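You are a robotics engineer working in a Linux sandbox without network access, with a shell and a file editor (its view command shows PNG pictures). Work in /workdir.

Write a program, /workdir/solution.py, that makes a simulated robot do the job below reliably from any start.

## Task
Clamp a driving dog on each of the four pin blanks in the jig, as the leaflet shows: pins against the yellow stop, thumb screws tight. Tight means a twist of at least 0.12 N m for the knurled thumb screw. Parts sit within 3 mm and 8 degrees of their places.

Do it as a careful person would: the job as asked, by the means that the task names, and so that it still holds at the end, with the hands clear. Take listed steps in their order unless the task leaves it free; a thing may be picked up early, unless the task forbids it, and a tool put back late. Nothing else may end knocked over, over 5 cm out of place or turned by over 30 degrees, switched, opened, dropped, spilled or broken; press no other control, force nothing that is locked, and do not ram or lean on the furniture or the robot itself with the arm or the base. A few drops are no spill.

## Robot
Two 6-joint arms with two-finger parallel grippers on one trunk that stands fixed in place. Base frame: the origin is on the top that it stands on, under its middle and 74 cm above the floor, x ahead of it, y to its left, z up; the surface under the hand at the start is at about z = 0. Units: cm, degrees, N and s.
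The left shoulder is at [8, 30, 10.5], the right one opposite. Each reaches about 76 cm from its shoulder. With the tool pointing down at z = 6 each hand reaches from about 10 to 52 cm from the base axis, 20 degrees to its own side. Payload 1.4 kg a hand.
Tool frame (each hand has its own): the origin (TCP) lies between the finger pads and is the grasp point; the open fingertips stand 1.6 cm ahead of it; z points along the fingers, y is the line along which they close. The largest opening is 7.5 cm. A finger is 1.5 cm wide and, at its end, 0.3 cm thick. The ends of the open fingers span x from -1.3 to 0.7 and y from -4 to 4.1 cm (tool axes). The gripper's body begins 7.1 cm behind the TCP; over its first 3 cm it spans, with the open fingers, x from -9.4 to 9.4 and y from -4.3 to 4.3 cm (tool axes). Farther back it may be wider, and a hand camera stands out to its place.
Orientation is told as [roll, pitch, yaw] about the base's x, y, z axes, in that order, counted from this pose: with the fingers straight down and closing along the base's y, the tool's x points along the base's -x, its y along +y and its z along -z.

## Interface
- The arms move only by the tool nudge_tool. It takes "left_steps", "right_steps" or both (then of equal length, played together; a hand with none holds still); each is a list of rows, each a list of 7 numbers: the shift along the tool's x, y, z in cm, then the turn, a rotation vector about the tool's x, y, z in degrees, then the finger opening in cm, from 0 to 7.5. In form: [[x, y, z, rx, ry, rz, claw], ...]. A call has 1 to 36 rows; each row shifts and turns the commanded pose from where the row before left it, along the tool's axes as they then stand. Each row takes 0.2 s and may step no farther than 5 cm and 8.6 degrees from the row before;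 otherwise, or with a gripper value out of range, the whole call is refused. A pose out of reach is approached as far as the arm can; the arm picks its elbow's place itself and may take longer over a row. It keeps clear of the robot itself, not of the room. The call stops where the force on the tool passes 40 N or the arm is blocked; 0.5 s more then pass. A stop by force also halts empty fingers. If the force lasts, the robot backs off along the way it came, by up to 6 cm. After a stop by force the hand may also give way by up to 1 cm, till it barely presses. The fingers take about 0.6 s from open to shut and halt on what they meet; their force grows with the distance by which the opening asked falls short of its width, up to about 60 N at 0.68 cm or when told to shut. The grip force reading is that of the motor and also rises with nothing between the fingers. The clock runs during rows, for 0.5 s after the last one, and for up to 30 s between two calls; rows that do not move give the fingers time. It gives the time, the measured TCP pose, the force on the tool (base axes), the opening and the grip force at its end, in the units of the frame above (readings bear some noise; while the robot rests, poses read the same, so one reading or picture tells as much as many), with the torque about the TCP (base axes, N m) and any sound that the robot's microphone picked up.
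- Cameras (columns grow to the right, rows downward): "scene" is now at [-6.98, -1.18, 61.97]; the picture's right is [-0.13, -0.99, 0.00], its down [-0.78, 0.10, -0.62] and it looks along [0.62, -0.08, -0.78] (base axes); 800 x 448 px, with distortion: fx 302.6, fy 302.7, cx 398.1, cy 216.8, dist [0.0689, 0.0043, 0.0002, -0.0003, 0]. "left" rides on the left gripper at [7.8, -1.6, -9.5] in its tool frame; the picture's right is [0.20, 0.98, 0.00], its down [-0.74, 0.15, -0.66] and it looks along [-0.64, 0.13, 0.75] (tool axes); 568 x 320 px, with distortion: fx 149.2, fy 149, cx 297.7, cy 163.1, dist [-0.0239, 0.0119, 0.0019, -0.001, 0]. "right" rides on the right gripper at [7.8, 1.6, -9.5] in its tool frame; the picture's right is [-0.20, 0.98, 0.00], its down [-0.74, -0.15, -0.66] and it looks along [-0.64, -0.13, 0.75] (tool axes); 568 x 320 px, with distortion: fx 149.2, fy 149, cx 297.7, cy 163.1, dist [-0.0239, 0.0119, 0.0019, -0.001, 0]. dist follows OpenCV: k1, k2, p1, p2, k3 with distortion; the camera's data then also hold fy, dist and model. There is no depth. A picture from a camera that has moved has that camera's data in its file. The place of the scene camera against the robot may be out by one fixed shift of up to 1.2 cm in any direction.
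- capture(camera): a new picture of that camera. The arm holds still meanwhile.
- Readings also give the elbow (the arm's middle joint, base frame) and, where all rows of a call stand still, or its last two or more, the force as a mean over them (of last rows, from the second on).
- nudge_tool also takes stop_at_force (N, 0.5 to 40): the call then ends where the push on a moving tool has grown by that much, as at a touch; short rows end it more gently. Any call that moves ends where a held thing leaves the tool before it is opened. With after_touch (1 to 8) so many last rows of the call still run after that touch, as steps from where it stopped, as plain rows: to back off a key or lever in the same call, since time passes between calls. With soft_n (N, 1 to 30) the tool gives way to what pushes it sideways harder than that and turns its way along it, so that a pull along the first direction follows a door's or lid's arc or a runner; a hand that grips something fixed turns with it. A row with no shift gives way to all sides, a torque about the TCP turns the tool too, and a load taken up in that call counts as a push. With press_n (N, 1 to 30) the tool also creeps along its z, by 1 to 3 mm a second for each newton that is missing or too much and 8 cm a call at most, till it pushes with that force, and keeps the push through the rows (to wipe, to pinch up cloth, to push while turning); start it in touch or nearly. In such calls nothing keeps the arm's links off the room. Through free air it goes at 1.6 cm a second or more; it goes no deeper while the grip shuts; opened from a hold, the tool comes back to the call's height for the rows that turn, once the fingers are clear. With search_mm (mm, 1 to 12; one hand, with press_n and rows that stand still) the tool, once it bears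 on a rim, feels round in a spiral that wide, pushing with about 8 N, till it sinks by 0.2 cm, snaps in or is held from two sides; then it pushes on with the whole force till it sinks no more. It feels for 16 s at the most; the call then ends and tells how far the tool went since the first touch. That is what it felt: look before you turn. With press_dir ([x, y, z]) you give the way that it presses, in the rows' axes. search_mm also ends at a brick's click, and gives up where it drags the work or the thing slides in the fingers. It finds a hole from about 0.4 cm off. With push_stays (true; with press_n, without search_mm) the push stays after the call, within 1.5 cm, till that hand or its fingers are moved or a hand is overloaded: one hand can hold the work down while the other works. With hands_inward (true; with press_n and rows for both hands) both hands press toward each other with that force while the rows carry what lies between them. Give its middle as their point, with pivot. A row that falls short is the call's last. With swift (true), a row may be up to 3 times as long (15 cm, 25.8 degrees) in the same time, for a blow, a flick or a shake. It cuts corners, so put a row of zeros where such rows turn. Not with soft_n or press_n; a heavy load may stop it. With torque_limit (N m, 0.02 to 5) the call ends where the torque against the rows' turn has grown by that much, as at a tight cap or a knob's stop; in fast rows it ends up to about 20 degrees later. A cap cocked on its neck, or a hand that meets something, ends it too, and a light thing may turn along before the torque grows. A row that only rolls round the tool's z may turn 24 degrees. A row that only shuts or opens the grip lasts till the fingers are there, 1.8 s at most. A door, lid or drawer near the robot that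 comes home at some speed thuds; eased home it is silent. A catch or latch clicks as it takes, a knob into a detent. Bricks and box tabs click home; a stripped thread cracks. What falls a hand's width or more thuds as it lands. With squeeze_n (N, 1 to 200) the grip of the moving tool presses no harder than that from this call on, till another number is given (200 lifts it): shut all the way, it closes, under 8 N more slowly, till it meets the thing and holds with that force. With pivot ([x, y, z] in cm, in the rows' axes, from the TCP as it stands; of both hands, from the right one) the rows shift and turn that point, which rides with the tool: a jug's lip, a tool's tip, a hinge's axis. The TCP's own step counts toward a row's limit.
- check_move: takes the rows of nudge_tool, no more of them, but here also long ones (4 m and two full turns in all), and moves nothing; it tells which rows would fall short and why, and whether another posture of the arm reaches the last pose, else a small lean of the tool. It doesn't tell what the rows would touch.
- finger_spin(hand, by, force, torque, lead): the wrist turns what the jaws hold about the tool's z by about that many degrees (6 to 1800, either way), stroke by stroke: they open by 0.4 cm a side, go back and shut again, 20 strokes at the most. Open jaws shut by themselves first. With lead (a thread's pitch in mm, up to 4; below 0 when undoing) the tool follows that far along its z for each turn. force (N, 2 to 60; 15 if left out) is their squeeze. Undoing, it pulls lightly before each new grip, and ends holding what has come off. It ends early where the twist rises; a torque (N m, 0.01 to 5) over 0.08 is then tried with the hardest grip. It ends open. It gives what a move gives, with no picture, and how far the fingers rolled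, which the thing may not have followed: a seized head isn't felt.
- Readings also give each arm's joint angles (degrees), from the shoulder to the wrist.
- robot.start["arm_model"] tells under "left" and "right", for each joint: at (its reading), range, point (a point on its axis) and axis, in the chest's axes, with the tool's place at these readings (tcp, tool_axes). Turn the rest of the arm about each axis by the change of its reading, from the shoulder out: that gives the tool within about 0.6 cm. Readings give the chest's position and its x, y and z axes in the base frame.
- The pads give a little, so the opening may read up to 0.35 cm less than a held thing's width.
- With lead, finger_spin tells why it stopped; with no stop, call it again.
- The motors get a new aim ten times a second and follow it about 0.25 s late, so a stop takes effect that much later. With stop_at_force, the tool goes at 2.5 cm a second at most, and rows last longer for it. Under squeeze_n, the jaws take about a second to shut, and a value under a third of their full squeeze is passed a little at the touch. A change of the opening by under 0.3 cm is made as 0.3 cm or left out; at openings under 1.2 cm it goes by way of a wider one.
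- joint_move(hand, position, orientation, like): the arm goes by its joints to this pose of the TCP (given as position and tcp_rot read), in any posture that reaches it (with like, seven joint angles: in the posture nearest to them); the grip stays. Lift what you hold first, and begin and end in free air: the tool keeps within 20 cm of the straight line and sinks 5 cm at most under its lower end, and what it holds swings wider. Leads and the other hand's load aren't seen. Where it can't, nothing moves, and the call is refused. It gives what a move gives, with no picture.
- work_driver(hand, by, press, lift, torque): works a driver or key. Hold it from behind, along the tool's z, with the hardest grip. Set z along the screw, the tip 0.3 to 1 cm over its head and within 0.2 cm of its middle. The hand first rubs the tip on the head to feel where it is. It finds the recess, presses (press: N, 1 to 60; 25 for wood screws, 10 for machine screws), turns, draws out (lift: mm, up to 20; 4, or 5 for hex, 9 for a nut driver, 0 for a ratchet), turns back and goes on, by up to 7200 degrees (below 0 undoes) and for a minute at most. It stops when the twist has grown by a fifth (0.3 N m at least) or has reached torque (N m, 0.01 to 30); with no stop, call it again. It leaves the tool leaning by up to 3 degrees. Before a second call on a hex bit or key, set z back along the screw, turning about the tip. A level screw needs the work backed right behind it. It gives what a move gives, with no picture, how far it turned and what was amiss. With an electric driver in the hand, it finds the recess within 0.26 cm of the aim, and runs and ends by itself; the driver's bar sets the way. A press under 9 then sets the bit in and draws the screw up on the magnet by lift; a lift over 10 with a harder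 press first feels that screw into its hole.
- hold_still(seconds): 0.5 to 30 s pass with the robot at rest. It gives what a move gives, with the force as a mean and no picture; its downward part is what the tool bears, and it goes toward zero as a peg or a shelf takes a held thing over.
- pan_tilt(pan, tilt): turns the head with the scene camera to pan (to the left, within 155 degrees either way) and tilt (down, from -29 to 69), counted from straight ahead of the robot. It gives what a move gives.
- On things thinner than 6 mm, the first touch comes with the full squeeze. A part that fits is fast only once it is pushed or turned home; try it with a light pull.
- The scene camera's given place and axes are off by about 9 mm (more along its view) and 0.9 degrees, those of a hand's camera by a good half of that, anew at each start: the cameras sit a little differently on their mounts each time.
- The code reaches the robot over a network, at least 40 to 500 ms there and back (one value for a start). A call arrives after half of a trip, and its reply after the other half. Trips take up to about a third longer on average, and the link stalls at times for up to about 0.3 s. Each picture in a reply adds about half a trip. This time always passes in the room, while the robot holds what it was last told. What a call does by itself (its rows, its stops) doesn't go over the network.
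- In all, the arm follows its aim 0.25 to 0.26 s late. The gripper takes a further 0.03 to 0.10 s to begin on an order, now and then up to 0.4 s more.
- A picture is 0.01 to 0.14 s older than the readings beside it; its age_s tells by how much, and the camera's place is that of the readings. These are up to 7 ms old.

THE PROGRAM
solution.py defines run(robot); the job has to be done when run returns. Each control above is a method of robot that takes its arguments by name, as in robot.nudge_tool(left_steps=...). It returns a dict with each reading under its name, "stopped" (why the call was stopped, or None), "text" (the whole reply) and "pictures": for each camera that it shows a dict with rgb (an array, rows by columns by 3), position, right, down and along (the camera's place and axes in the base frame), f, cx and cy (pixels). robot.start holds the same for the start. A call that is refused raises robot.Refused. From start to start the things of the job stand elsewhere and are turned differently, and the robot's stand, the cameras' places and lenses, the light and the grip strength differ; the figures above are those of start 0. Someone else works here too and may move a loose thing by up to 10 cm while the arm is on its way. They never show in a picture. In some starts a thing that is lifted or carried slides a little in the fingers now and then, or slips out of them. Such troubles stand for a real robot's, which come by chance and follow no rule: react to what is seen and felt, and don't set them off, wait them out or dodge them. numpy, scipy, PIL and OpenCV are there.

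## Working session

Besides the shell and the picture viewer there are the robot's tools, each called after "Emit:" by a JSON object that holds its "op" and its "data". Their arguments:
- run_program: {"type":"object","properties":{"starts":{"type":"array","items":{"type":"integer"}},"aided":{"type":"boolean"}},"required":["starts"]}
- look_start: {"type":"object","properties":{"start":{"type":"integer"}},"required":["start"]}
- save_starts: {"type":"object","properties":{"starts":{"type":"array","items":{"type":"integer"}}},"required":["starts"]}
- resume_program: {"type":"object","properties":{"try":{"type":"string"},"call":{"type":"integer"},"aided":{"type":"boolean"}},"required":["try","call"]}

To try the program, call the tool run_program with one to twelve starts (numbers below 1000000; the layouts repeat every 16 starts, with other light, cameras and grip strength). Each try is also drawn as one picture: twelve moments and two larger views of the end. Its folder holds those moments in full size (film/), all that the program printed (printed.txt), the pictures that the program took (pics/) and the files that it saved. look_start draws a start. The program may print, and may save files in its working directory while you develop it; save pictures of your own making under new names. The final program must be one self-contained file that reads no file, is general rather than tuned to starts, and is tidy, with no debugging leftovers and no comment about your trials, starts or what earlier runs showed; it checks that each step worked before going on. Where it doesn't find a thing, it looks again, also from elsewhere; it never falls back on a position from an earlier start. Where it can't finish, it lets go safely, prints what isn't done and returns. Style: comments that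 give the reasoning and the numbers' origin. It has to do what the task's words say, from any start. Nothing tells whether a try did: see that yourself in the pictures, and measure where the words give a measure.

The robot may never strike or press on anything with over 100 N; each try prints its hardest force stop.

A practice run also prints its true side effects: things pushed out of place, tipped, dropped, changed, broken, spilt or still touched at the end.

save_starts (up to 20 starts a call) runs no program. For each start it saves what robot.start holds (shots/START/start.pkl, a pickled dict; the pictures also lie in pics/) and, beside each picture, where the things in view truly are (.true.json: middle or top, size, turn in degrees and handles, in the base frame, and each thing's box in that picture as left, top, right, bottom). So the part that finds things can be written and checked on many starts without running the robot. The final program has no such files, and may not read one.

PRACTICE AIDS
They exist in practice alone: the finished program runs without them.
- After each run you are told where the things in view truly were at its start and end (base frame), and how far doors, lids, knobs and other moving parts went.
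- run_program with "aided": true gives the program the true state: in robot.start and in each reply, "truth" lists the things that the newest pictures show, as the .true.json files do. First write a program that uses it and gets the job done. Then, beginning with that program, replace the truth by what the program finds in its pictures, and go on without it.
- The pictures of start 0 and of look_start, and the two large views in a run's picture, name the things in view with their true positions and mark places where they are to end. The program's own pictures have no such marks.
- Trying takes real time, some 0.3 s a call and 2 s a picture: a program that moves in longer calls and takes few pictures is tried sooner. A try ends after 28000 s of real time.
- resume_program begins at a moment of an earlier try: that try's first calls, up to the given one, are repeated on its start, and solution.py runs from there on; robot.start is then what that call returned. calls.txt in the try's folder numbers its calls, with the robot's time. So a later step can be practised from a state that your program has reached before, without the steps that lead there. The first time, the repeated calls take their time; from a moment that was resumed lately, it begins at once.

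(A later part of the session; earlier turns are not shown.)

```bash
cd /workdir; rm -f v???.jpg dev/v???.jpg; cat src/e_view.py src/f_plan_view.py
```

```text
# ------------------------------------------------------------------------------------ seeing

BINS = 8  # edge directions are told apart in steps of 22.5 degrees


def ramp(value, zero, one):
    return np.clip((value - zero) / (one - zero), 0, 1).astype(np.float32)


def sample(image, pixels, method=cv2.INTER_LINEAR):
    return cv2.remap(image, pixels.astype(np.float32), None, method)


def shadowed(eye, points, centres, radii):
    """Whether the sight lines from eye to the points pass through any of the balls."""
    rays, centres = points - eye, centres - eye
    dots, lengths = rays @ centres.T, norm(rays)[:, None] ** 2
    t = np.clip(dots / lengths, 0, 1)
    return (norm(centres) ** 2 - t * (2 * dots - t * lengths) < radii ** 2).any(1)


class Fit:
    """An outline laid on a picture: its pose before the camera and how well the edges agree."""
    pose, weight, pull = np.eye(4), np.zeros((6, 6)), np.zeros(6)
    count, quality, surprise = 0, 0., 0.

    def merit(self):
        """Edges found beyond the third that clutter yields by chance, less the prior's doubt."""
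        return (self.quality - .3) * self.count - self.surprise / 2


class View:
    """One picture, with the camera that took it and whatever may stand in its way."""

    def __init__(self, picture, eye, things, balls):
        self.eye, self.belief, self.things, self.balls = eye, eye.belief, things, balls
        self.focal = np.array([picture['f'], picture['fy']])
        self.centre, self.lens = np.array([picture['cx'], picture['cy']]), picture['dist']
        image = picture['rgb'].astype(np.float32)
        self.size = np.array(image.shape[1::-1])
        # Exposure differs between cameras, so all are brought to one brightness.
        self.image = image * (130 / np.percentile(image[::4, ::4].mean(2), 70)).astype(np.float32)
        self.nearest, self.taken = None, np.zeros(image.shape[:2], np.float32)

    def pixels(self, points):
        p = points[..., :2] / np.maximum(points[..., 2:], .1)
        r = np.minimum(norm(p)[..., None] ** 2, 9)
        k1, k2, p1, p2, k3 = self.lens
        skew = np.array([p2, p1])
        bent = p * (1 + r * (k1 + r * (k2 + r * k3)) + 2 * (p @ skew)[..., None]) + r * skew
        return bent * self.focal + self.centre

    def framed(self, points, border=3):
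        uv = self.pixels(points)
        return (points[..., 2] > 1) & ((uv > border) & (uv < self.size - 1 - border)).all(-1)

    def outline(self, group, spacing=3.):
        """Visible points, some pixels apart, on a group's edges, in its first member's frame."""
        camera, home = self.eye.pose(), inv(group[0].pose())
        points, strides = [], []
        for thing in group:
            shape, pose = thing.shape, thing.pose()
            seen = inv(camera) @ pose
            sight = inv(seen)[:3, 3] - shape.middles
            one, two = (sight * shape.face1).sum(1) > 0, (sight * shape.face2).sum(1) > 0
            facing = np.where(shape.smooth, one ^ two, one | two)[shape.owner]
            p, s = shape.points[facing], shape.strides[facing]
            inside = self.framed(apply(seen, p))
            p, s = p[inside], s[inside]
            run = np.cumsum(norm(self.pixels(apply(seen, p + s)) - self.pixels(apply(seen, p))))
            kept = np.diff(run // spacing, prepend=0) > 0
            points.append(apply(pose, p[kept]))
            strides.append(s[kept] @ pose[:3, :3].T)
        points, strides = np.concatenate(points), np.concatenate(strides)
        if group[0].kind != 'fingers':
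            free = ~self.hidden(points)
            points, strides = points[free], strides[free]
        return apply(home, points), strides @ home[:3, :3].T

    def hidden(self, points):
        eye = self.eye.pose()[:3, 3]
        hidden = shadowed(eye, points, *self.balls)
        for thing in self.things:
            if thing.known():
                pose, (middle, half, _) = thing.pose(), thing.shape.hull
                near = ~hidden & shadowed(eye, points, (pose @ middle)[None, :3, 3], norm(half))
                if near.any():
                    hidden[near] = thing.shape.hides(apply(inv(pose), eye), apply(inv(pose), points[near]))
        return hidden

    def explain(self, but):
        """Sets aside the edges of all known things but one, so that its outline cannot lean on them."""
        things = [thing for thing in self.things if thing.known() and thing is not but]
        points = apply(inv(self.eye.pose()) @ things[0].pose(), self.outline(things, .7)[0])
        self.taken[tuple(np.rint(self.pixels(points)).astype(int).T[::-1])] = 1
        self.nearest, self.taken = None, cv2.dilate(self.taken, cv2.getStructuringElement(cv2.MORPH_CROSS, (3, 3)))

    def shelve(self, lost):
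        """Keeps the picture for a search: the camera's pose is fixed, and misleading areas are set aside.

        Those are the print on the leaflet, the gleam on other parts, and the arms.
        """
        camera = self.eye.pose()
        self.eye = Thing(self.belief, 'camera', self.belief, camera, [.07] * 3 + [.2] * 3)
        for thing in self.things:
            if thing.known() and thing.kind in ('leaflet', *STORES):
                middle = thing.shape.hull[0][:3, 3]
                points = apply(inv(camera) @ thing.pose(), middle + 1.13 * (thing.shape.points - middle))
                uv = self.pixels(points[points[:, 2] > .3 * norm(points)]).astype(np.int32)
                if len(uv):
                    cv2.fillConvexPoly(self.taken, cv2.convexHull(uv), 1)
        self.balls = self.balls[0], self.balls[1] + .25
        self.explain(but=lost)

    def project(self, pose, points, strides):
        """Pixels, directions across the edges, and the pixels' motion for each step of the pose."""
        uv = self.pixels(apply(pose, points))
        across = unit(self.pixels(apply(pose, points + strides / 10)) - uv)[:, ::-1] * (-1, 1)
        flow = [self.pixels(apply(pose @ step(d), points)) - uv for d in np.eye(6) * 1e-3]
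        return uv, across, np.stack(flow, -1) * 1e3

    def edge_table(self):
        """For each direction and pixel, the nearest edge pixel that runs about that way."""
        if self.nearest is None:
            soft = cv2.GaussianBlur(self.image, (0, 0), .7)
            gx, gy = cv2.Sobel(soft, -1, 1, 0), cv2.Sobel(soft, -1, 0, 1)
            edges = cv2.Canny(gx.astype(np.int16), gy.astype(np.int16), 25, 50, L2gradient=True) > 255 * self.taken
            twice = np.arctan2(2 * (gx * gy).sum(2), (gx * gx - gy * gy).sum(2))
            tables = []
            for k in range(BINS):
                chosen = edges & (np.cos(twice - 2 * np.pi * k / BINS) > .7)
                chosen[0, 0] = True
                _, label = cv2.distanceTransformWithLabels(
                    (~chosen).astype(np.uint8), cv2.DIST_L2, 5, labelType=cv2.DIST_LABEL_PIXEL)
                tables.append(np.argwhere(chosen)[:, ::-1].astype(np.int16)[label - 1])
            self.nearest = np.array(tables)
        return self.nearest

    def toward_edges(self, uv, across):
        """For each pixel, the step to the nearest edge that lies the same way."""
        kind = np.rint(np.arctan2(across[:, 1], across[:, 0]) * BINS / np.pi).astype(int) % BINS
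        cell = np.clip(np.rint(uv), 0, self.size - 1).astype(int)
        return self.edge_table()[kind, cell[..., 1], cell[..., 0]] - uv

    def scan(self, thing, shifts):
        """Tries a thing's outline at many shifts; returns the best score and the shift that has it."""
        points, strides = self.outline([thing], 4)
        if len(points) < 9:
            return -np.inf, shifts[0]
        thin = slice(None, None, len(points) // 50 + 1)
        camera, pose = inv(self.eye.pose()), thing.pose()
        uv, ahead = self.pixels(apply(camera @ pose, [points[thin], (points + strides / 10)[thin]]))
        motion = self.pixels(apply(camera, pose[:3, 3] + shifts)) - self.pixels((camera @ pose)[:3, 3])
        misses = norm(self.toward_edges(uv + motion[:, None], (ahead - uv)[:, ::-1] * (-1, 1)))
        scores = (np.exp(-.5 * (misses / 1.7) ** 2) - .45).sum(1) / np.sqrt(len(uv))
        return scores.max(), shifts[scores.argmax()]

    def search(self, pose, cov, points, strides):
        """Steps from the expected pose that lay the outline on edges, the best few first.

        Thousands of draws from the prior are ranked by their distance to like edges, and the
        best of them are pulled onto those edges.
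        """
        thin = slice(None, None, len(points) // 160 + 1)
        uv, across, flow = self.project(pose, points[thin], strides[thin])
        slopes = np.einsum('ni,nik->nk', across, flow)
        doubt = np.sqrt(np.einsum('nik,kl,nil', flow, cov, flow) / len(uv))
        if doubt < 1.2:
            return [np.zeros(6)]
        firm = np.linalg.inv(cov)

        def misses(moves):
            turned = Rotation.from_rotvec(moves[:, 3:], degrees=True).as_matrix()
            moved = points[thin] @ turned.transpose(0, 2, 1) + moves[:, None, :3]
            return self.toward_edges(self.pixels(apply(pose, moved)), across)

        def ranked(moves, reach):
            near = np.exp(-.5 * (norm(misses(moves)) / reach) ** 2).sum(1)
            return moves[np.argsort(.25 * ((moves @ firm) * moves).sum(1) - near)]

        draws = np.random.default_rng(0).normal(size=(int(min(3000, 100 + 30 * doubt ** 2)), 6))
        draws[0] = 0
        reach = np.clip(doubt / 3, 1.5, 5)
        moves = ranked(1.3 * draws @ np.linalg.cholesky(cov).T, reach)[:120]
        for reach in np.geomspace(reach * 1.5, 1.2, 8):
            miss = misses(moves)
            weighted = (1 + (norm(miss) / reach) ** 2)[..., None] ** -2 * slopes / reach ** 2
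            pull = np.einsum('hnk,hn->hk', weighted, (miss * across).sum(2)) - moves @ firm
            curve = weighted.transpose(0, 2, 1) @ slopes + firm
            moves = moves + np.linalg.solve(curve, pull[..., None])[..., 0]
        best = []
        for move in ranked(moves, 1):
            if len(best) < 3 and all(norm(flow @ (move - other)).mean() > 1.5 for other in best):
                best.append(move)
        return best

    def edges_near(self, uv, across, reach):
        """Offset across each point to the likeliest edge, to a fraction of a pixel, and its strength."""
        offsets = np.arange(-np.ceil(reach) - 1, np.ceil(reach) + 1.1, .5)
        comb, along = uv[:, None] + offsets[:, None] * across[:, None], across[:, None, ::-1] * (1, -1)
        before, on, after = (sample(self.image, comb + k * along, cv2.INTER_CUBIC) for k in (-1, 0, 1))
        profile = (before + on + after) / 3
        # A lens blurs light, which is about the square of a pixel's value; on the values
        # themselves, a blurred edge seems to lie up to a pixel inside its darker side.
        slope = norm(profile[:, 2:] ** 2 - profile[:, :-2] ** 2)
        left, mid, right = slope[:, :-2], slope[:, 1:-1], slope[:, 2:]
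        peak = (mid >= left) & (mid > right)
        offset = offsets[2:-2] + peak * .25 * (right - left) / np.maximum(2 * mid - left - right, 1e-6)
        # An edge counts half if it crosses at 30 degrees, or is as faint as the grain of wood or picture.
        contrast, askew = norm(profile[:, 3:-1] - profile[:, 1:-3]), norm(after - before)[:, 2:-2] / 2
        faint = np.hypot(5, profile[:, 2:-2].mean(2) / 15)
        strength = peak * contrast ** 2 / (contrast ** 2 + 3 * askew ** 2 + faint ** 2)
        pick = np.arange(len(uv)), np.argmax(strength * np.exp(-(offset / reach) ** 2), 1)
        return offset[pick], strength[pick]

    def refine(self, expected, cov, move, points, strides):
        fit, firm = Fit(), np.linalg.inv(cov)
        fit.pose = expected @ step(move)
        for reach in (2.5, 2, 1.5, 1.5):
            uv, across, flow = self.project(fit.pose, points, strides)
            offset, strength = self.edges_near(uv, across, reach)
            fresh = sample(self.taken, (uv + offset[:, None] * across)[None])[0] < .5
            strength = strength * fresh * self.framed(apply(fit.pose, points))
            slopes, move = np.einsum('ni,nik->nk', across, flow), np.zeros(6)
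            for scale in (.7, .5, .35, .35):
                # Neighbouring points err alike, so each counts as if it were good to 0.7 pixels.
                trust = strength / (1 + ((offset - slopes @ move) / (reach * scale)) ** 2) ** 2 / .5
                fit.weight = (slopes.T * trust) @ slopes
                pull = slopes.T @ (trust * offset) - firm @ gap(expected, fit.pose)
                move = np.linalg.solve(fit.weight + firm, pull)
            fit.pose, offset = fit.pose @ step(move), offset - slopes @ move
        fit.pull, moved = slopes.T @ (trust * offset), gap(expected, fit.pose)
        fit.count, fit.surprise = fresh.sum(), moved @ firm @ moved
        fit.quality = np.sum(ramp(strength, .15, .6) * (abs(offset) < .7)) / max(fit.count, 12)
        return fit

    def fit(self, group):
        """Fits the outline of things that move as one, starting from what is believed of the first."""
        points, strides = self.outline(group)
        if len(points) < 12:
            return Fit()
        expected, cov = self.belief.expect(self.eye, group[0])
        return max((self.refine(expected, cov, move, points, strides)
                    for move in self.search(expected, cov, points, strides)), key=Fit.merit)

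    def accept(self, thing, fit):
        # However many edges agree, the shapes themselves are only true to 0.1 mm and 0.05 degrees.
        floor = np.linalg.inv(np.eye(6) + fit.weight * np.repeat((.01, .05), 3) ** 2)
        self.belief.learn(self.eye, thing, fit.pose, floor @ fit.weight, floor @ fit.pull)


CELL = .4
TABLE_X, TABLE_Y = np.arange(-6, 102, CELL), np.arange(-84, 60, CELL)  # all that the arms can reach
TABLE = np.dstack(np.broadcast_arrays(TABLE_X[:, None], TABLE_Y, 0))
PADDED = (320, 384)


class TopView:
    """A picture laid out flat at a given height, to find things wherever they stand.

    Colours are taken as log ratios against the table's wood, which cancels the light's cast.
    """

    def __init__(self, view):
        self.view = view
        logs = np.log(cv2.GaussianBlur(view.image, (0, 0), .7) + 8)
        red, green, blue = cv2.split(logs)
        self.colours = np.dstack([logs.mean(2), red - blue, green - (red + blue) / 2])
        flat, seen = self.flat(0)
        near = norm(TABLE - (25, -15, 0)) < 40  # the table before the robot
        wood = flat[(seen > 0) & near]
        wood = wood[wood[:, 1] > .1]
        self.colours -= np.median(wood, 0) if len(wood) else (4.8, .4, .04)

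    def flat(self, height):
        camera = self.view.eye.pose()
        grid = TABLE + UP * height
        points = apply(inv(camera), grid)
        coarse = grid[1::3, 1::3]
        seen = self.view.framed(points[1::3, 1::3])
        seen[seen] = ~self.view.hidden(coarse[seen])
        return sample(self.colours, self.view.pixels(points)), np.kron(seen, np.ones((3, 3), np.float32))

    def layer(self, name, height):
        """The spectrum of a colour's evidence: from -1 to 1, and 0 where the table isn't seen."""
        flat, seen = self.flat(height)
        light, warm, green = cv2.split(flat)
        if name == 'lines':  # twice the direction across the edges, as cosine and sine
            soft = cv2.GaussianBlur(light, (0, 0), .5)
            slope = cv2.Sobel(soft, -1, 0, 1) + 1j * cv2.Sobel(soft, -1, 1, 0)
            twice = slope ** 2 / (abs(slope) ** 2 + .5)
            return rfft2(np.float32([twice.real, twice.imag]) * seen, PADDED)
        yes = {'blue': ramp(warm, -.4, -.6),
               'yellow': ramp(warm, .1, .35) * ramp(green, .08, .16),
               'white': ramp(light, 0, .25) * ramp(warm, -.15, -.27),
               'dark': ramp(light, -.35, -.8),
               'grey': ramp(warm, -.03, -.25)}[name]
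        return rfft2((2 * yes - 1) * seen, PADDED)

    def candidates(self, marks, yaws, doubt):
        """The best poses on the table for a pattern of marks, as (score, pose), best first.

        A mark is (colour, height, points, weight); a full match scores about 1. What is taken
        off for an unlikely place is in doubt, and for an unlikely turn in yaws, as (yaw, doubt).
        """
        layers = {key: self.layer(*key) for key in {mark[:2] for mark in marks}}
        best, best_yaw = np.full(doubt.shape, -9.), 0
        for yaw, odd in yaws:
            kernels, spectrum = {key: np.zeros(PADDED, np.float32) for key in layers}, 0
            for name, height, points, weight in marks:
                cells = np.rint(points @ turn(z=yaw)[:2, :2].T / CELL).astype(int)
                np.add.at(kernels[name, height], tuple(-cells.T), weight / len(cells))
            for key, layer in layers.items():
                if key[0] == 'lines':
                    layer = np.tensordot(np.float32(turn(z=2 * yaw)[:2, 0]), layer, 1)
                spectrum = spectrum + layer * rfft2(kernels[key])
            score = irfft2(spectrum, PADDED)[:len(TABLE_X), :len(TABLE_Y)] - doubt - odd
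            best_yaw, best = np.where(score > best, yaw, best_yaw), np.maximum(best, score)
        while True:
            i, j = np.unravel_index(best.argmax(), best.shape)
            yield best[i, j], shift(TABLE_X[i], TABLE_Y[j]) @ turn(z=best_yaw[i, j])
            best[max(i - 8, 0):i + 9, max(j - 8, 0):j + 9] = -9


def patch(x0, x1, y0, y1):
    return np.mgrid[x0:x1 + .01:.25, y0:y1 + .01:.25].reshape(2, -1).T


def band(inner, outer):
    points = patch(-outer, outer, -outer, outer)
    return points[(norm(points) >= inner) & (norm(points) <= outer)]


def pattern(kind, places):
    """Marks by which a thing shows from above; places are the poses of the parts that it holds."""
    def around(points):
        return np.concatenate([points + place[:2, 3] for place in places])

    if kind == 'jig':
        border = np.r_[patch(-15.5, -14, -16, 16), patch(-13, 3, 17, 18.5), patch(-13, 3, -18.5, -17)]
        return [('blue', .9, patch(-12.5, 0, -15.5, 15.5), .5), ('blue', .9, border, -.2),
                ('yellow', 5.3, patch(2.2, 3, -12.5, 12.5), .3)]
    if kind == 'leaflet':
        def strips(name, height, weight, *spans):
            y = sheet_at(height)
            return name, height, np.concatenate([patch(*span, y, y) for span in spans]), weight

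        sides = (-25, -22), (22, 25)
        return [strips('white', 1, .15, (-20, 20)), strips('white', 11, .15, (-20, 20)),
                strips('white', 22, .15, (-20, 20)), strips('white', 29, -.1, (-20, 20)),
                strips('white', 1, -.05, *sides), strips('white', 11, -.05, *sides),
                strips('white', 22, -.05, *sides), ('white', 1, patch(-20, 20, -14, -11.5), -.1),
                strips('blue', 16.5, .08, (-17, -11)), strips('blue', 5.4, .12, (-3, 3), (9, 19))]
    if kind == 'pin rest':
        return [('lines', 2.6, around(patch(-.6, .6, -7, 7)), 2),
                ('lines', 2.6, around(np.r_[patch(1.8, 2.4, -7, 7), patch(-2.4, -1.8, -7, 7)]), -2)]
    name, height, size = ('grey', 5.3, 1) if kind == 'dog block' else ('dark', 2.9, .8)
    return [(name, height, around(band(0, size)), .5), (name, height, around(band(2.2, 3.1)), -.5)]
```

```bash
cd /workdir; cat src/g_arm.py src/h_room.py src/i_grasp.py
```

```text
# ---------------------------------------------------------------------------------- the arms

def camera_pose(picture):
    axes = np.c_[picture['right'], picture['down'], picture['along']]
    return frame(picture['position'], Rotation.from_matrix(axes).as_matrix())


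def finger_shape(width):
    """The fingers' outline as their own camera sees it."""
    tip, toe, knee, hip = (.49, .08, 1.61), (.6, .29, 1.52), (.66, .76, -1.31), (.7, 1.92, -4.2)
    heel, back = (-.73, .08, 1.62), (-4, .08, -2.88)
    lines = [(tip, toe), (toe, knee), (knee, hip)] + [(heel, tip), (back, heel)] * (width > 4.4)
    shape, seen = Shape(), np.array([1., 0, -1])
    for side in (-1, 1):
        for ends in (np.array(lines) + (0, width / 2, 0)) * (1, side, 1):
            shape.edges.append((*ends, seen, seen, False))
    shape.lumps.append(np.zeros((1, 4)))
    return shape.done()


# How far a command must lead each joint to move it down and up, at first; each move refines it.
LEAD = np.outer((-1, 1), (.45, 1.05, 1.05, .95, .7, .7))
# Friction grows with the load on a joint. The lead's factor with no load, and for each unit of it:
IDLE, LOADED = np.array([1, .15, .1, .85, 1, 1]), np.array([0, .85, .95, 1.3, 0, 0])
BACK = 4.5  # an empty hand comes and goes along its fingers, from this far


class Arm:
    """An arm with its camera: where it truly is, and how to get it where it should be."""

    def __init__(self, robot, belief, side):
        self.robot, self.belief, self.side = robot, belief, side
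        self.chain = Chain(robot.start, side)
        # The readings miss a zero offset, play in the gears and sag under the hand's weight in
        # each joint, and a small shift and tilt of the whole arm. The sizes were measured by
        # looking at the jig from many postures.
        self.offset = belief.add([1.2] * 6)
        self.play = belief.add([.03, .02, .02, .02, .03, .03])
        self.sag = belief.add([0, .3, .4, .7, 1, 2])
        belief.x[self.play], belief.x[self.sag] = (.13, .03, .01, .02, .04, .04), (0, .3, 0, 1.3, 1.9, 2.5)
        self.stand = Thing(belief, 'stand', belief, frame(self.chain.base), (.2, .2, .2, .7, .9, 0))
        self.lean = np.zeros(6)  # which end of its play each joint is at, from -1 to 1
        self.q, self.held = None, None
        self.read(robot.start)
        self.aim, self.rest = self.reading, self.q  # the commanded pose, and the same in angles
        mount = inv(self.reading) @ camera_pose(robot.start['pictures'][side])
        self.eye = Thing(belief, 'camera', self, mount, [.45] * 3 + [.5] * 3)
        self.fingers = Thing(belief, 'fingers', self)
        self.claw = min(self.width, 7.5)
        self.lead = LEAD

    def read(self, reply):
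        axes = Rotation.from_euler('xyz', reply[self.side + '_tcp_rot'], degrees=True).as_matrix()
        self.reading = frame(reply[self.side + '_position'], axes) @ DOWNWARD
        self.width, self.twist = reply[self.side + '_width'], reply[self.side + '_moment'][2]
        # The angles come in tenths of a degree, nearly a millimetre at the hand. The position
        # comes ten times finer, so it is used to sharpen them.
        q = np.array(reply[self.side + '_joint angles'])[JOINTS]
        trust = np.repeat((5., 1.), 3)
        slopes = self.chain.jacobian(q) * trust[:, None]
        miss = gap(self.chain.tool(q), self.reading) * trust
        self.note(q + np.linalg.solve(slopes.T @ slopes + np.eye(6), slopes.T @ miss))

    def note(self, q):
        """Follows the joints through their play; the error model ages as they move."""
        if self.q is not None:
            play = np.maximum(abs(self.belief.x[self.play]), .03)
            self.lean = np.clip(self.lean + (q - self.q) / play, -1, 1)
            # No weight holds the base joint at one end of its play, so it is the least sure.
            self.loosen(np.minimum(np.sqrt(abs(q - self.q)) * (.1, .025, .025, .025, .03, .025), .15))
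        self.q, self.load = q, self.weight(q)

    def loosen(self, spread):
        self.belief.loosen(self.offset, spread)

    def weight(self, q):
        """The lever of the hand's weight about each joint, in units of 30 cm."""
        points, axes, tool = self.chain.joints(q)
        return (np.cross(apply(tool, (-4, 0, -10)) - points, -UP) * axes).sum(1) / 30

    def error(self, lean, load):
        x = self.belief.x
        return x[self.offset] - x[self.play] * lean + x[self.sag] * load

    def angles(self):
        """The joints' true angles."""
        return self.q + self.error(self.lean, self.load)

    def footing(self):
        """What turns poses that the chain gives into true ones."""
        return self.stand.pose() @ frame(-self.chain.base)

    def pose(self):
        return self.footing() @ self.chain.tool(self.angles())

    def unknowns(self):
        return np.r_[self.offset, self.play, self.sag, self.stand.index]

    def solve(self, poses):
        return self.chain.solve(inv(self.footing()) @ poses)

    def margin(self, postures):
        """Degrees left to the nearest limit. The limits hold for the readings, not the true angles."""
        return self.chain.margin(postures - self.error(0, self.load))

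    def behind(self, pose, back=BACK):
        """The pose drawn back along the fingers, as far as the joints' limits allow."""
        poses = line(pose, pose @ shift(z=-back), 9)
        return poses[max(np.cumprod(self.margin(self.solve(poses)) > 1).sum() - 1, 0)]

    def balls(self, postures, hand):
        centres, radii = self.chain.balls(postures, hand)
        return apply(self.footing(), centres), radii

    def hand(self, width, camera=True):
        """The hand's balls at an opening."""
        balls = HAND_BALLS[:, :4].copy()
        balls[:, 1] += HAND_BALLS[:, 4] * width / 2
        if camera:
            eye = self.eye.local()
            balls = np.r_[balls, [[*apply(eye, (0, 0, -.9)), 1.6], [3, eye[1, 3] / 2, -11, 1.2]]]
        return balls

    def send(self, commands, **options):
        """Sends joint commands as rows of tool steps, keeping exact track of the commanded pose."""
        rows = []
        commands = np.clip(commands, self.chain.low + .2, self.chain.high - .2)
        for aim in self.chain.tool(commands):
            count = int(max(norm(gap(self.aim, aim).reshape(2, 3)) / (4.95, 8.4))) + 1
            for part in line(self.aim, aim, count):
                row = np.rint(gap(self.aim, part) * np.repeat((100, 10), 3)) / np.repeat((100, 10), 3)
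                rows.append([*row.tolist(), float(self.claw)])
                self.aim = self.aim @ step(row)
        self.rest = commands[-1]
        for k in range(0, len(rows), 36):
            reply = self.robot.nudge_tool(**{self.side + '_steps': rows[k:k + 36]}, **options)
            if reply['stopped'] or 'out of reach' in reply['text']:
                self.read(reply)
                self.aim, self.rest = self.reading, self.q
                self.resync()
                if reply['stopped'] or abs(self.q - commands[-1]).max() > 4 or rows[k + 36:]:
                    raise Stopped(f"{self.side} arm: {reply['stopped'] or 'out of reach'}")
        return reply

    def resync(self):
        """Sets the commanded pose anew, by a move to where the hand stands."""
        place = self.reading[:3, 3].tolist()
        axes = Rotation.from_matrix((self.reading @ DOWNWARD)[:3, :3]).as_euler('xyz', degrees=True)
        like = np.insert(self.q, 2, 0).tolist()
        with suppress(self.robot.Refused):
            reply = self.robot.joint_move(hand=self.side, position=place, orientation=axes.tolist(), like=like)
            self.aim, self.rest = self.reading, self.q
            self.read(reply)

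    def check(self, postures):
        if self.margin(np.array(postures)).min() < -5:
            raise Trouble(f'that is out of reach of the {self.side} arm')

    def move(self, postures, hold=1, free=True, **options):
        """Leads the joints through true postures, one a row, and returns how far each fell short.

        A joint moves only while its command leads it by more than its friction takes, so the
        command runs ahead of each moving joint. In the last row it drops back, or the joint
        would creep on. In free air, what the joints fall short by corrects the lead.
        """
        self.check(postures)
        at, lean, way = self.angles(), self.lean, np.zeros(6)
        begin, command, commands, readings = self.q, self.rest, [], []
        for goal in postures:
            moving = abs(goal - at) > .03
            way = np.where(moving, np.sign(goal - at), way)
            at, lean = np.where(moving, goal, at), np.where(moving, way, lean)
            load = self.weight(goal)
            readings.append(at - self.error(lean, load))
            leads = self.lead * (IDLE + LOADED * abs(load))
            lead = np.where(way > 0, leads[1], leads[0])
            command = np.where(moving, readings[-1] + lead, command)
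            commands.append(command)
        rest = np.where(way == 0, command, readings[-1] + .3 * lead + .7 * leads.mean(0))
        reply = self.send(commands + [command] * hold + [rest], **options)
        for q in readings[:-1]:
            self.note(q)
        self.read(reply)
        short = (readings[-1] - self.q) * abs(way)
        if free:
            stuck = (abs(self.q - begin) < .04) & (short * way > 0)
            change = np.clip(.5 * short + .06 * way * stuck, -.25, .25)
            self.lead = np.clip(self.lead + change * np.array([way < 0, way > 0]), LEAD - 1, LEAD + 1)
            if abs(short).max() > .7:  # close to its own body, the robot shifts the command without a word
                self.resync()
        return short

    def glide(self, path, pace=1., **options):
        """Follows a chain of postures at an even speed, starting and ending gently."""
        self.check(path)
        path = np.r_[[self.angles()], path]
        tools = self.chain.tool(path)
        steps = np.array([norm(gap(a, b).reshape(2, 3)) for a, b in zip(tools, tools[1:])])
        # Near a stretched elbow the large joints race, which the robot takes for a blow.
        steps = np.c_[steps / (4.2, 7), abs(np.diff(path[:, 1:3], axis=0)) / 5]
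        effort = np.r_[0, np.cumsum(steps.max(1) + 1e-6)] / pace
        count = int(effort[-1] + 1.8)
        speeds = np.minimum(np.minimum(np.arange(count) + 1, count - np.arange(count)), 2)
        marks = np.cumsum(speeds) / speeds.sum() * effort[-1]
        return self.move(np.transpose([np.interp(marks, effort, joint) for joint in path.T]), **options)

    def straight(self, goal, pace=.3, **options):
        """Takes the tool to a pose along a straight line."""
        return self.glide(self.solve(line(self.pose(), goal, 8)), pace, **options)

    def lift(self, height):
        """Raises the tool straight up or, at the end of the arm's reach, by the shoulder alone."""
        goal = shift(z=height) @ self.pose()
        path = self.solve(line(self.pose(), goal, 8))
        self.glide(path if self.margin(path).min() > -2 else [self.posture_for((0, 0, 0), goal[:3, 3], [1])], .2)

    def posture_for(self, point, target, joints):
        """The posture that brings a point of the tool nearest to a target by these joints alone."""
        q, target = self.angles(), apply(inv(self.footing()), target)
        for _ in range(4):
            points, axes, tool = self.chain.joints(q)
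            tip = apply(tool, point)
            levers = np.radians(np.cross(axes, tip - points))[joints].T
            rows = [2] if len(joints) == 1 else [0, 1, 2]  # one joint alone only sets the height
            q[joints] += np.linalg.lstsq(levers[rows], (target - tip)[rows], rcond=.05)[0]
        return q

    def place_of(self, point, q):
        return apply(self.footing() @ self.chain.tool(q), point)

    def trim(self, point, target, within, level=False):
        """Lines a point of the tool up with a target, and returns the miss that is left.

        Each joint slips in jerks of some 0.2 degrees. That is 2 mm for the large ones but under
        1 mm for the wrist, so the wrist does the aiming. The shoulder moves the hand almost
        straight up and down. It only follows if level is asked for; otherwise the aim is at
        the spot where the point will arrive once the shoulder alone lowers it.
        """
        begin = self.angles()
        for attempt in range(10):
            q = self.angles()
            miss = self.place_of(point, self.posture_for(point, target, [1])) - target
            high = level and abs(self.place_of(point, q)[2] - target[2]) > 1.5 * within
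            if norm(miss) < within * (1 + attempt / 15) and not high or attempt == 9:
                return norm(miss)
            upright = self.pose()[2, 2] < -.45  # a level tool's wrist cannot move it outward
            goal = self.posture_for(point, target, [1, 3 if upright else 2, 4])
            goal = np.where(abs(goal - q) > (9, 0, .6 * within, 1.2 * within, 1.5 * within, 9), goal, q)
            if not high:
                goal[1] = q[1]
            goal = np.clip(goal, begin - 3, begin + 3)  # more would mean that the hand is held up
            self.move([goal], hold=int(abs(goal - q).max() > .25))

    def relax(self):
        """Takes the push off whatever the hand touches."""
        self.read(self.send([self.q + self.lead.mean(0)] * 2))

    def grip(self, squeeze):
        """Shuts the fingers with a force and returns the opening they come to rest at."""
        self.claw = 0
        self.read(self.send([self.rest] * 4, squeeze_n=squeeze))
        return self.width

    def open(self, width):
        self.held = None
        for _ in range(2):
            if self.claw != width or abs(self.width - width) > .5:
                self.claw = width
                # While a push bends the wrist by 3 degrees, the robot calls its pose out of reach.
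                with suppress(Stopped):
                    self.read(self.send([self.rest] * 2))


# ---------------------------------------------------------------------------- keeping clear

FAR = 4.  # clearances beyond this are all the same
LEVERS = np.array([.75, .75, .6, .42, .3, .17])  # cm that the hand moves for a degree of each joint
TUCKED = (-28, 126, 80, 90)  # shoulder, elbow and wrist with the hand drawn in to 13 cm

BEARINGS = np.array([turn(z=yaw)[:2, 0] for yaw in range(0, 360, 15)]).T


def extent(centres, radii):
    """How far a set of balls reaches toward each bearing."""
    return (centres[..., :2] @ BEARINGS + radii[:, None]).max(-2)


def apart(a, a_radii, b, b_radii):
    """The least gap between two sets of balls, for each of many postures."""
    squares = norm(a)[..., None] ** 2 + norm(b)[:, None] ** 2 - 2 * a @ b.transpose(0, 2, 1)
    return (np.sqrt(abs(squares)) - a_radii[:, None] - b_radii).min((1, 2))


class Room:
    """What one arm has to keep clear of, and ways through it."""

    def __init__(self, bench, arm, width, skip=(), alone=False, loaded=False):
        self.arm, self.hand, self.open_to = arm, arm.hand(width), bench.open_to()
        if loaded and arm.held:
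            balls = PART_BALLS[arm.held.kind]
            self.hand = np.r_[self.hand, np.c_[apply(arm.held.local(), balls[:, :3]), balls[:, 3]]]
        self.outer = (self.hand[:, 3] > .6) | (self.hand[:, 2] > 1)
        # The leaflet is light and only roughly known, and the robot stops well short of itself.
        self.solids = []
        for thing in bench.things:
            if thing.known() and thing not in skip and thing is not arm.held:
                pose, pad = thing.pose(), 1.5 * (thing is bench.leaflet)
                self.solids += [(pose @ middle, half, round_, pad) for middle, half, round_ in thing.shape.bounds]
        self.balls = MAST + (0, 0, 0, 2)
        for other in bench.arms:
            if other is not arm:
                centres, radii = other.balls(other.angles(), other.hand(other.width)[::3])
                self.balls = np.r_[self.balls, np.c_[centres, radii + 5][:2 if alone else None]]
        self.middles = np.array([pose[:3, 3] for pose, *_ in self.solids]).reshape(-1, 3)
        self.extents = np.array([abs(pose[:3, :3]) @ half + pad for pose, half, _, pad in self.solids]).reshape(-1, 3)

    def clearance(self, postures, floor=0.):
        """The least distance from the arm to anything, for each posture."""
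        centres, radii = self.arm.balls(postures, self.hand)
        links = len(LINK_BALLS)
        least = np.minimum((centres[:, links:, 2] - radii[links:]).min(1) - floor, FAR)
        least = np.minimum(least, apart(centres[:, 2:], radii[2:], self.balls[None, :, :3], self.balls[:, 3]))
        # The robot keeps the hand off its own arm by the readings, up to 0.7 cm beyond these balls.
        # That gap is known exactly, so it counts threefold.
        own = self.arm.chain.balls(postures - self.arm.error(0, self.arm.load), self.hand[self.outer])[0]
        least = np.minimum(least, 3 * apart(own[:, links:], self.hand[self.outer, 3], own[:, :6], radii[:6] + .7))
        low, high = (centres - radii[:, None]).min(1) - FAR, (centres + radii[:, None]).max(1) + FAR
        for (pose, half, round_, pad), middle, extent in zip(self.solids, self.middles, self.extents):
            near = np.flatnonzero(((low < middle + extent) & (high > middle - extent)).all(1))
            which, ball = np.nonzero(centres[near, :, 2] - radii < middle[2] + extent[2] + FAR)
            if len(which):
                out = abs((centres[near[which], ball] - middle) @ pose[:3, :3])
                if round_:
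                    out[:, 0], out[:, 1] = norm(out[:, :2]), 0
                out -= half
                np.minimum.at(least, near[which],
                              norm(np.maximum(out, 0)) + np.minimum(out.max(1), 0) - radii[ball] - pad)
        return least

    def beyond(self, postures, limit):
        return (extent(*self.arm.balls(postures, self.hand)) - limit).max(1)

    def route(self, goal):
        """Postures that lead to the goal well clear of everything.

        The ends may lie in tight spots; the clearance asked for grows with the distance from them.
        The floor is raised by the height of a store that may not have been seen. A wall may stand
        wherever nothing is known to be, so the arm swings out no farther than the ends need.
        """
        ends = np.array([self.arm.angles(), goal])
        tight = self.clearance(ends, 3)
        limit = np.maximum(self.open_to, extent(*self.arm.balls(ends, self.hand)).max(0))
        for wanted, growth, slack in ((3.3, .25, .3), (2.2, .12, .3), (1.2, .05, 1), (.6, 0, 8)):
            def lack(postures):
                away = norm((postures[:, None] - ends) * LEVERS)
                needed = np.minimum((tight - .15 + growth * away).min(1), wanted)
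                return np.maximum(needed - self.clearance(postures, 3), self.beyond(postures, limit) - slack)

            way = between(*ends)
            if lack(way).max() > 0:
                way = shortest_way(np.r_[ends, self.waypoints(ends)], lack)
            if way is not None:
                return way
        raise Trouble(f'no clear way for the {self.arm.side} arm')

    def waypoints(self, ends):
        """Random postures about the straight way, mostly higher, and some with the hand drawn in."""
        rng = np.random.default_rng(0)
        share = np.clip(rng.uniform(-.3, 1.3, (600, 1)), 0, 1)
        nodes = ends[0] + share * (ends[1] - ends[0])
        spread = rng.uniform(.1, 1, share.shape) ** 2 * np.full(6, 30)
        nodes[::4, 1:5], spread[::4] = TUCKED, (8, 5, 5, 5, 5, 35)
        nodes += rng.normal((0, -.5, 0, 0, 0, 0), 1, nodes.shape) * spread
        return nodes[self.arm.margin(nodes) > 3]


def between(a, b):
    return np.linspace(a, b, int(norm((b - a) * LEVERS) / 1.5) + 3)[1:]


def shortest_way(nodes, lack):
    """The shortest way from the first posture to the second by way of the others, or None.

    lack tells how much clearance postures are short of. Legs are checked only once they are wanted.
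    """
    nodes = np.r_[nodes[:2], nodes[2:][lack(nodes[2:]) <= 0]]
    lengths = norm((nodes[:, None] - nodes) * LEVERS) + 1e-6
    costs, checked = lengths + 4, set()
    for _ in range(150):
        before, chain = dijkstra(costs, indices=0, return_predecessors=True)[1], [1]
        while chain[0] > 0:
            chain.insert(0, before[chain[0]])
        if chain[0] < 0:
            break
        legs = {(a, b): between(nodes[a], nodes[b]) for a, b in zip(chain, chain[1:])}
        for leg in legs.keys() - checked:
            short = lack(legs[leg])
            if short.max() <= 0:
                checked.add(leg)
                continue
            # Other legs that pass close to the same spot would fail there too.
            away = norm((nodes - legs[leg][short.argmax()]) * LEVERS)[:, None] ** 2
            along = np.clip((away - away.T) / (2 * lengths) + lengths / 2, 0, lengths)
            passing = away - along * ((away - away.T) / lengths + lengths - along)
            costs[passing < (1.6 * short.max()) ** 2] = costs[leg] = 0
        if checked.issuperset(legs):
            return np.concatenate(list(legs.values()))
    return None
# --------------------------------------------------------------------------- choosing a grasp

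# Where a loose part can be held by its tail or shank, as (distance below its origin, turn about that).
STEMS = {'dog': [(down, yaw) for down in (2.7, 3.5) for yaw in range(0, 180, 15)], 'screw': [(1.6, 0)], 'pin': []}


def grips(kind, loose=False):
    """The ways to hold a part, as (tool pose in the part's frame, width held, opening, cost).

    The tool may lean about the line along which it closes; upright is best, since the camera
    then looks down the way that the part will go. A loose part may have to be taken from any
    side, and by the fingers' very ends or corners, as there is no room under it.
    """
    options, most = [], 180 if loose else 67.5
    ends = [(shift(x, 0, -depth), 6 * abs(x - .1) + 1) for x, depth in ((.1, 1.25), (-.25, 1.3), (.5, 1.3))] * loose
    for lean in np.arange(-most, most + 1, 7.5):
        tilted, cost = DOWNWARD @ turn(y=lean), (lean / 35) ** 2
        options += [(shift(z=-down) @ turn(z=yaw) @ tilted @ end, .6, 1.7, 30 + more)
                    for down, yaw in STEMS[kind] for end, more in ends[:2]]
        if kind == 'dog':
            # Flat pads on the ring's faces square it up; the tips stay above the jig's cheeks.
            options.append((turn(z=90) @ tilted @ shift(.2, 0, -1.2), 1.38, 2.5, cost))
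            options += [(turn(x=roll) @ tilted @ end, 3.4, 4.5, cost + more + 3 + abs(roll) / 15)
                        for roll in (-30, -15, 0, 15, 30) for end, more in [(shift(.1, 0, -.8), 0)] + ends]
        elif kind == 'screw':
            # The tips reach just past the head's underside, which is 5 mm above the block.
            options += [(tilted @ end, 2 * HEAD_RADIUS, 3.2, cost + more)
                        for end, more in [(shift(.1, 0, -1), 0), (shift(.1, 0, -1.25), .75)] + ends[1:]]
        elif abs(lean) < 70:
            # A pin is best held in the middle; its end is for when nothing else is within reach.
            options += [(shift(along) @ tilted @ end, 2 * PIN_RADIUS, 2.3, cost + more + (along / 2) ** 2)
                        for along in (-6.2, -2.4, -1.6, -.8, 0, .8, 1.6, 2.4, 6.2)
                        for end, more in [(shift(.1, 0, -1), 0)] + ends]
    return options


def twins(kind):
    """The turns that leave a part looking the same, and the cost of each."""
    if kind == 'dog':
        return [(turn(z=yaw), 0) for yaw in (0, 180)]
    if kind == 'screw':
        return [(turn(z=yaw), 0) for yaw in range(0, 360, 10)]
    return [(turn(z=yaw) @ turn(x=roll), (roll / 30) ** 2) for yaw in (0, 180) for roll in range(-63, 64, 9)]


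def grasp_costs(room, place, turns, holds, path=(), spare=0., back=BACK):
    """The cost of having a part at a place, for each hold (rows) and each of its turns (columns).

    The hand must get there along its fingers, and also have room with the part at the poses in path.
    """
    arm = room.arm
    tools, *carried = [pose @ np.array([t for t, _ in turns]) @ holds[:, None] for pose in (place, *path)]
    ways = [tools, tools @ shift(z=-back / 2), tools @ shift(z=-back), *carried]
    postures = arm.solve(np.array(ways))
    margin = arm.margin(postures).min(0)
    cost = np.where(margin > 3, 6 / np.maximum(margin, 3) + [c for _, c in turns], np.inf)
    # A wrist bent far aside aims coarsely; a stretched elbow swings wide for a small step.
    cost += np.nan_to_num(((postures[0, ..., 4] - 90) / 45) ** 2 + (30 / postures[0, ..., 2]) ** 2)
    least = np.full(cost.shape, FAR)
    for way, needed in zip(postures, [.15, .25, .6] + [.15 + (way - place)[2, 3] / 10 for way in path]):
        fine = np.isfinite(cost)
        if fine.any():
            least[fine] = np.minimum(least[fine], room.clearance(way[fine]) - needed - spare)
            cost[least < 0] = np.inf
    return cost + 2 * np.exp(-abs(least) / .25)


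def snapped(kind, width):
    """How shutting fingers move a part: to their middle, and square to their pads."""
    def snap(pose):
        axis, closing = pose[:3, 2 if kind == 'screw' or width < 1 else 0], np.array([0., 1, 0])
        flat = kind == 'dog' and 1 < width < 2
        goal = closing * np.sign(axis[1]) if flat else unit(axis * (1, 0, 1))
        swing = np.cross(axis, goal)
        axes = turn(*unit(swing) * angle(axis, goal))[:3, :3] @ pose[:3, :3]
        squared = [axes[0], axes[2]] if flat else [np.cross(goal, closing) @ axes]
        fixed = [np.r_[axes[1], 0, 0, 0]] + [np.r_[0, 0, 0, v] for v in squared]
        return frame(pose[:3, 3] * (1, 0, 1), axes), np.array(fixed)
    return snap
```

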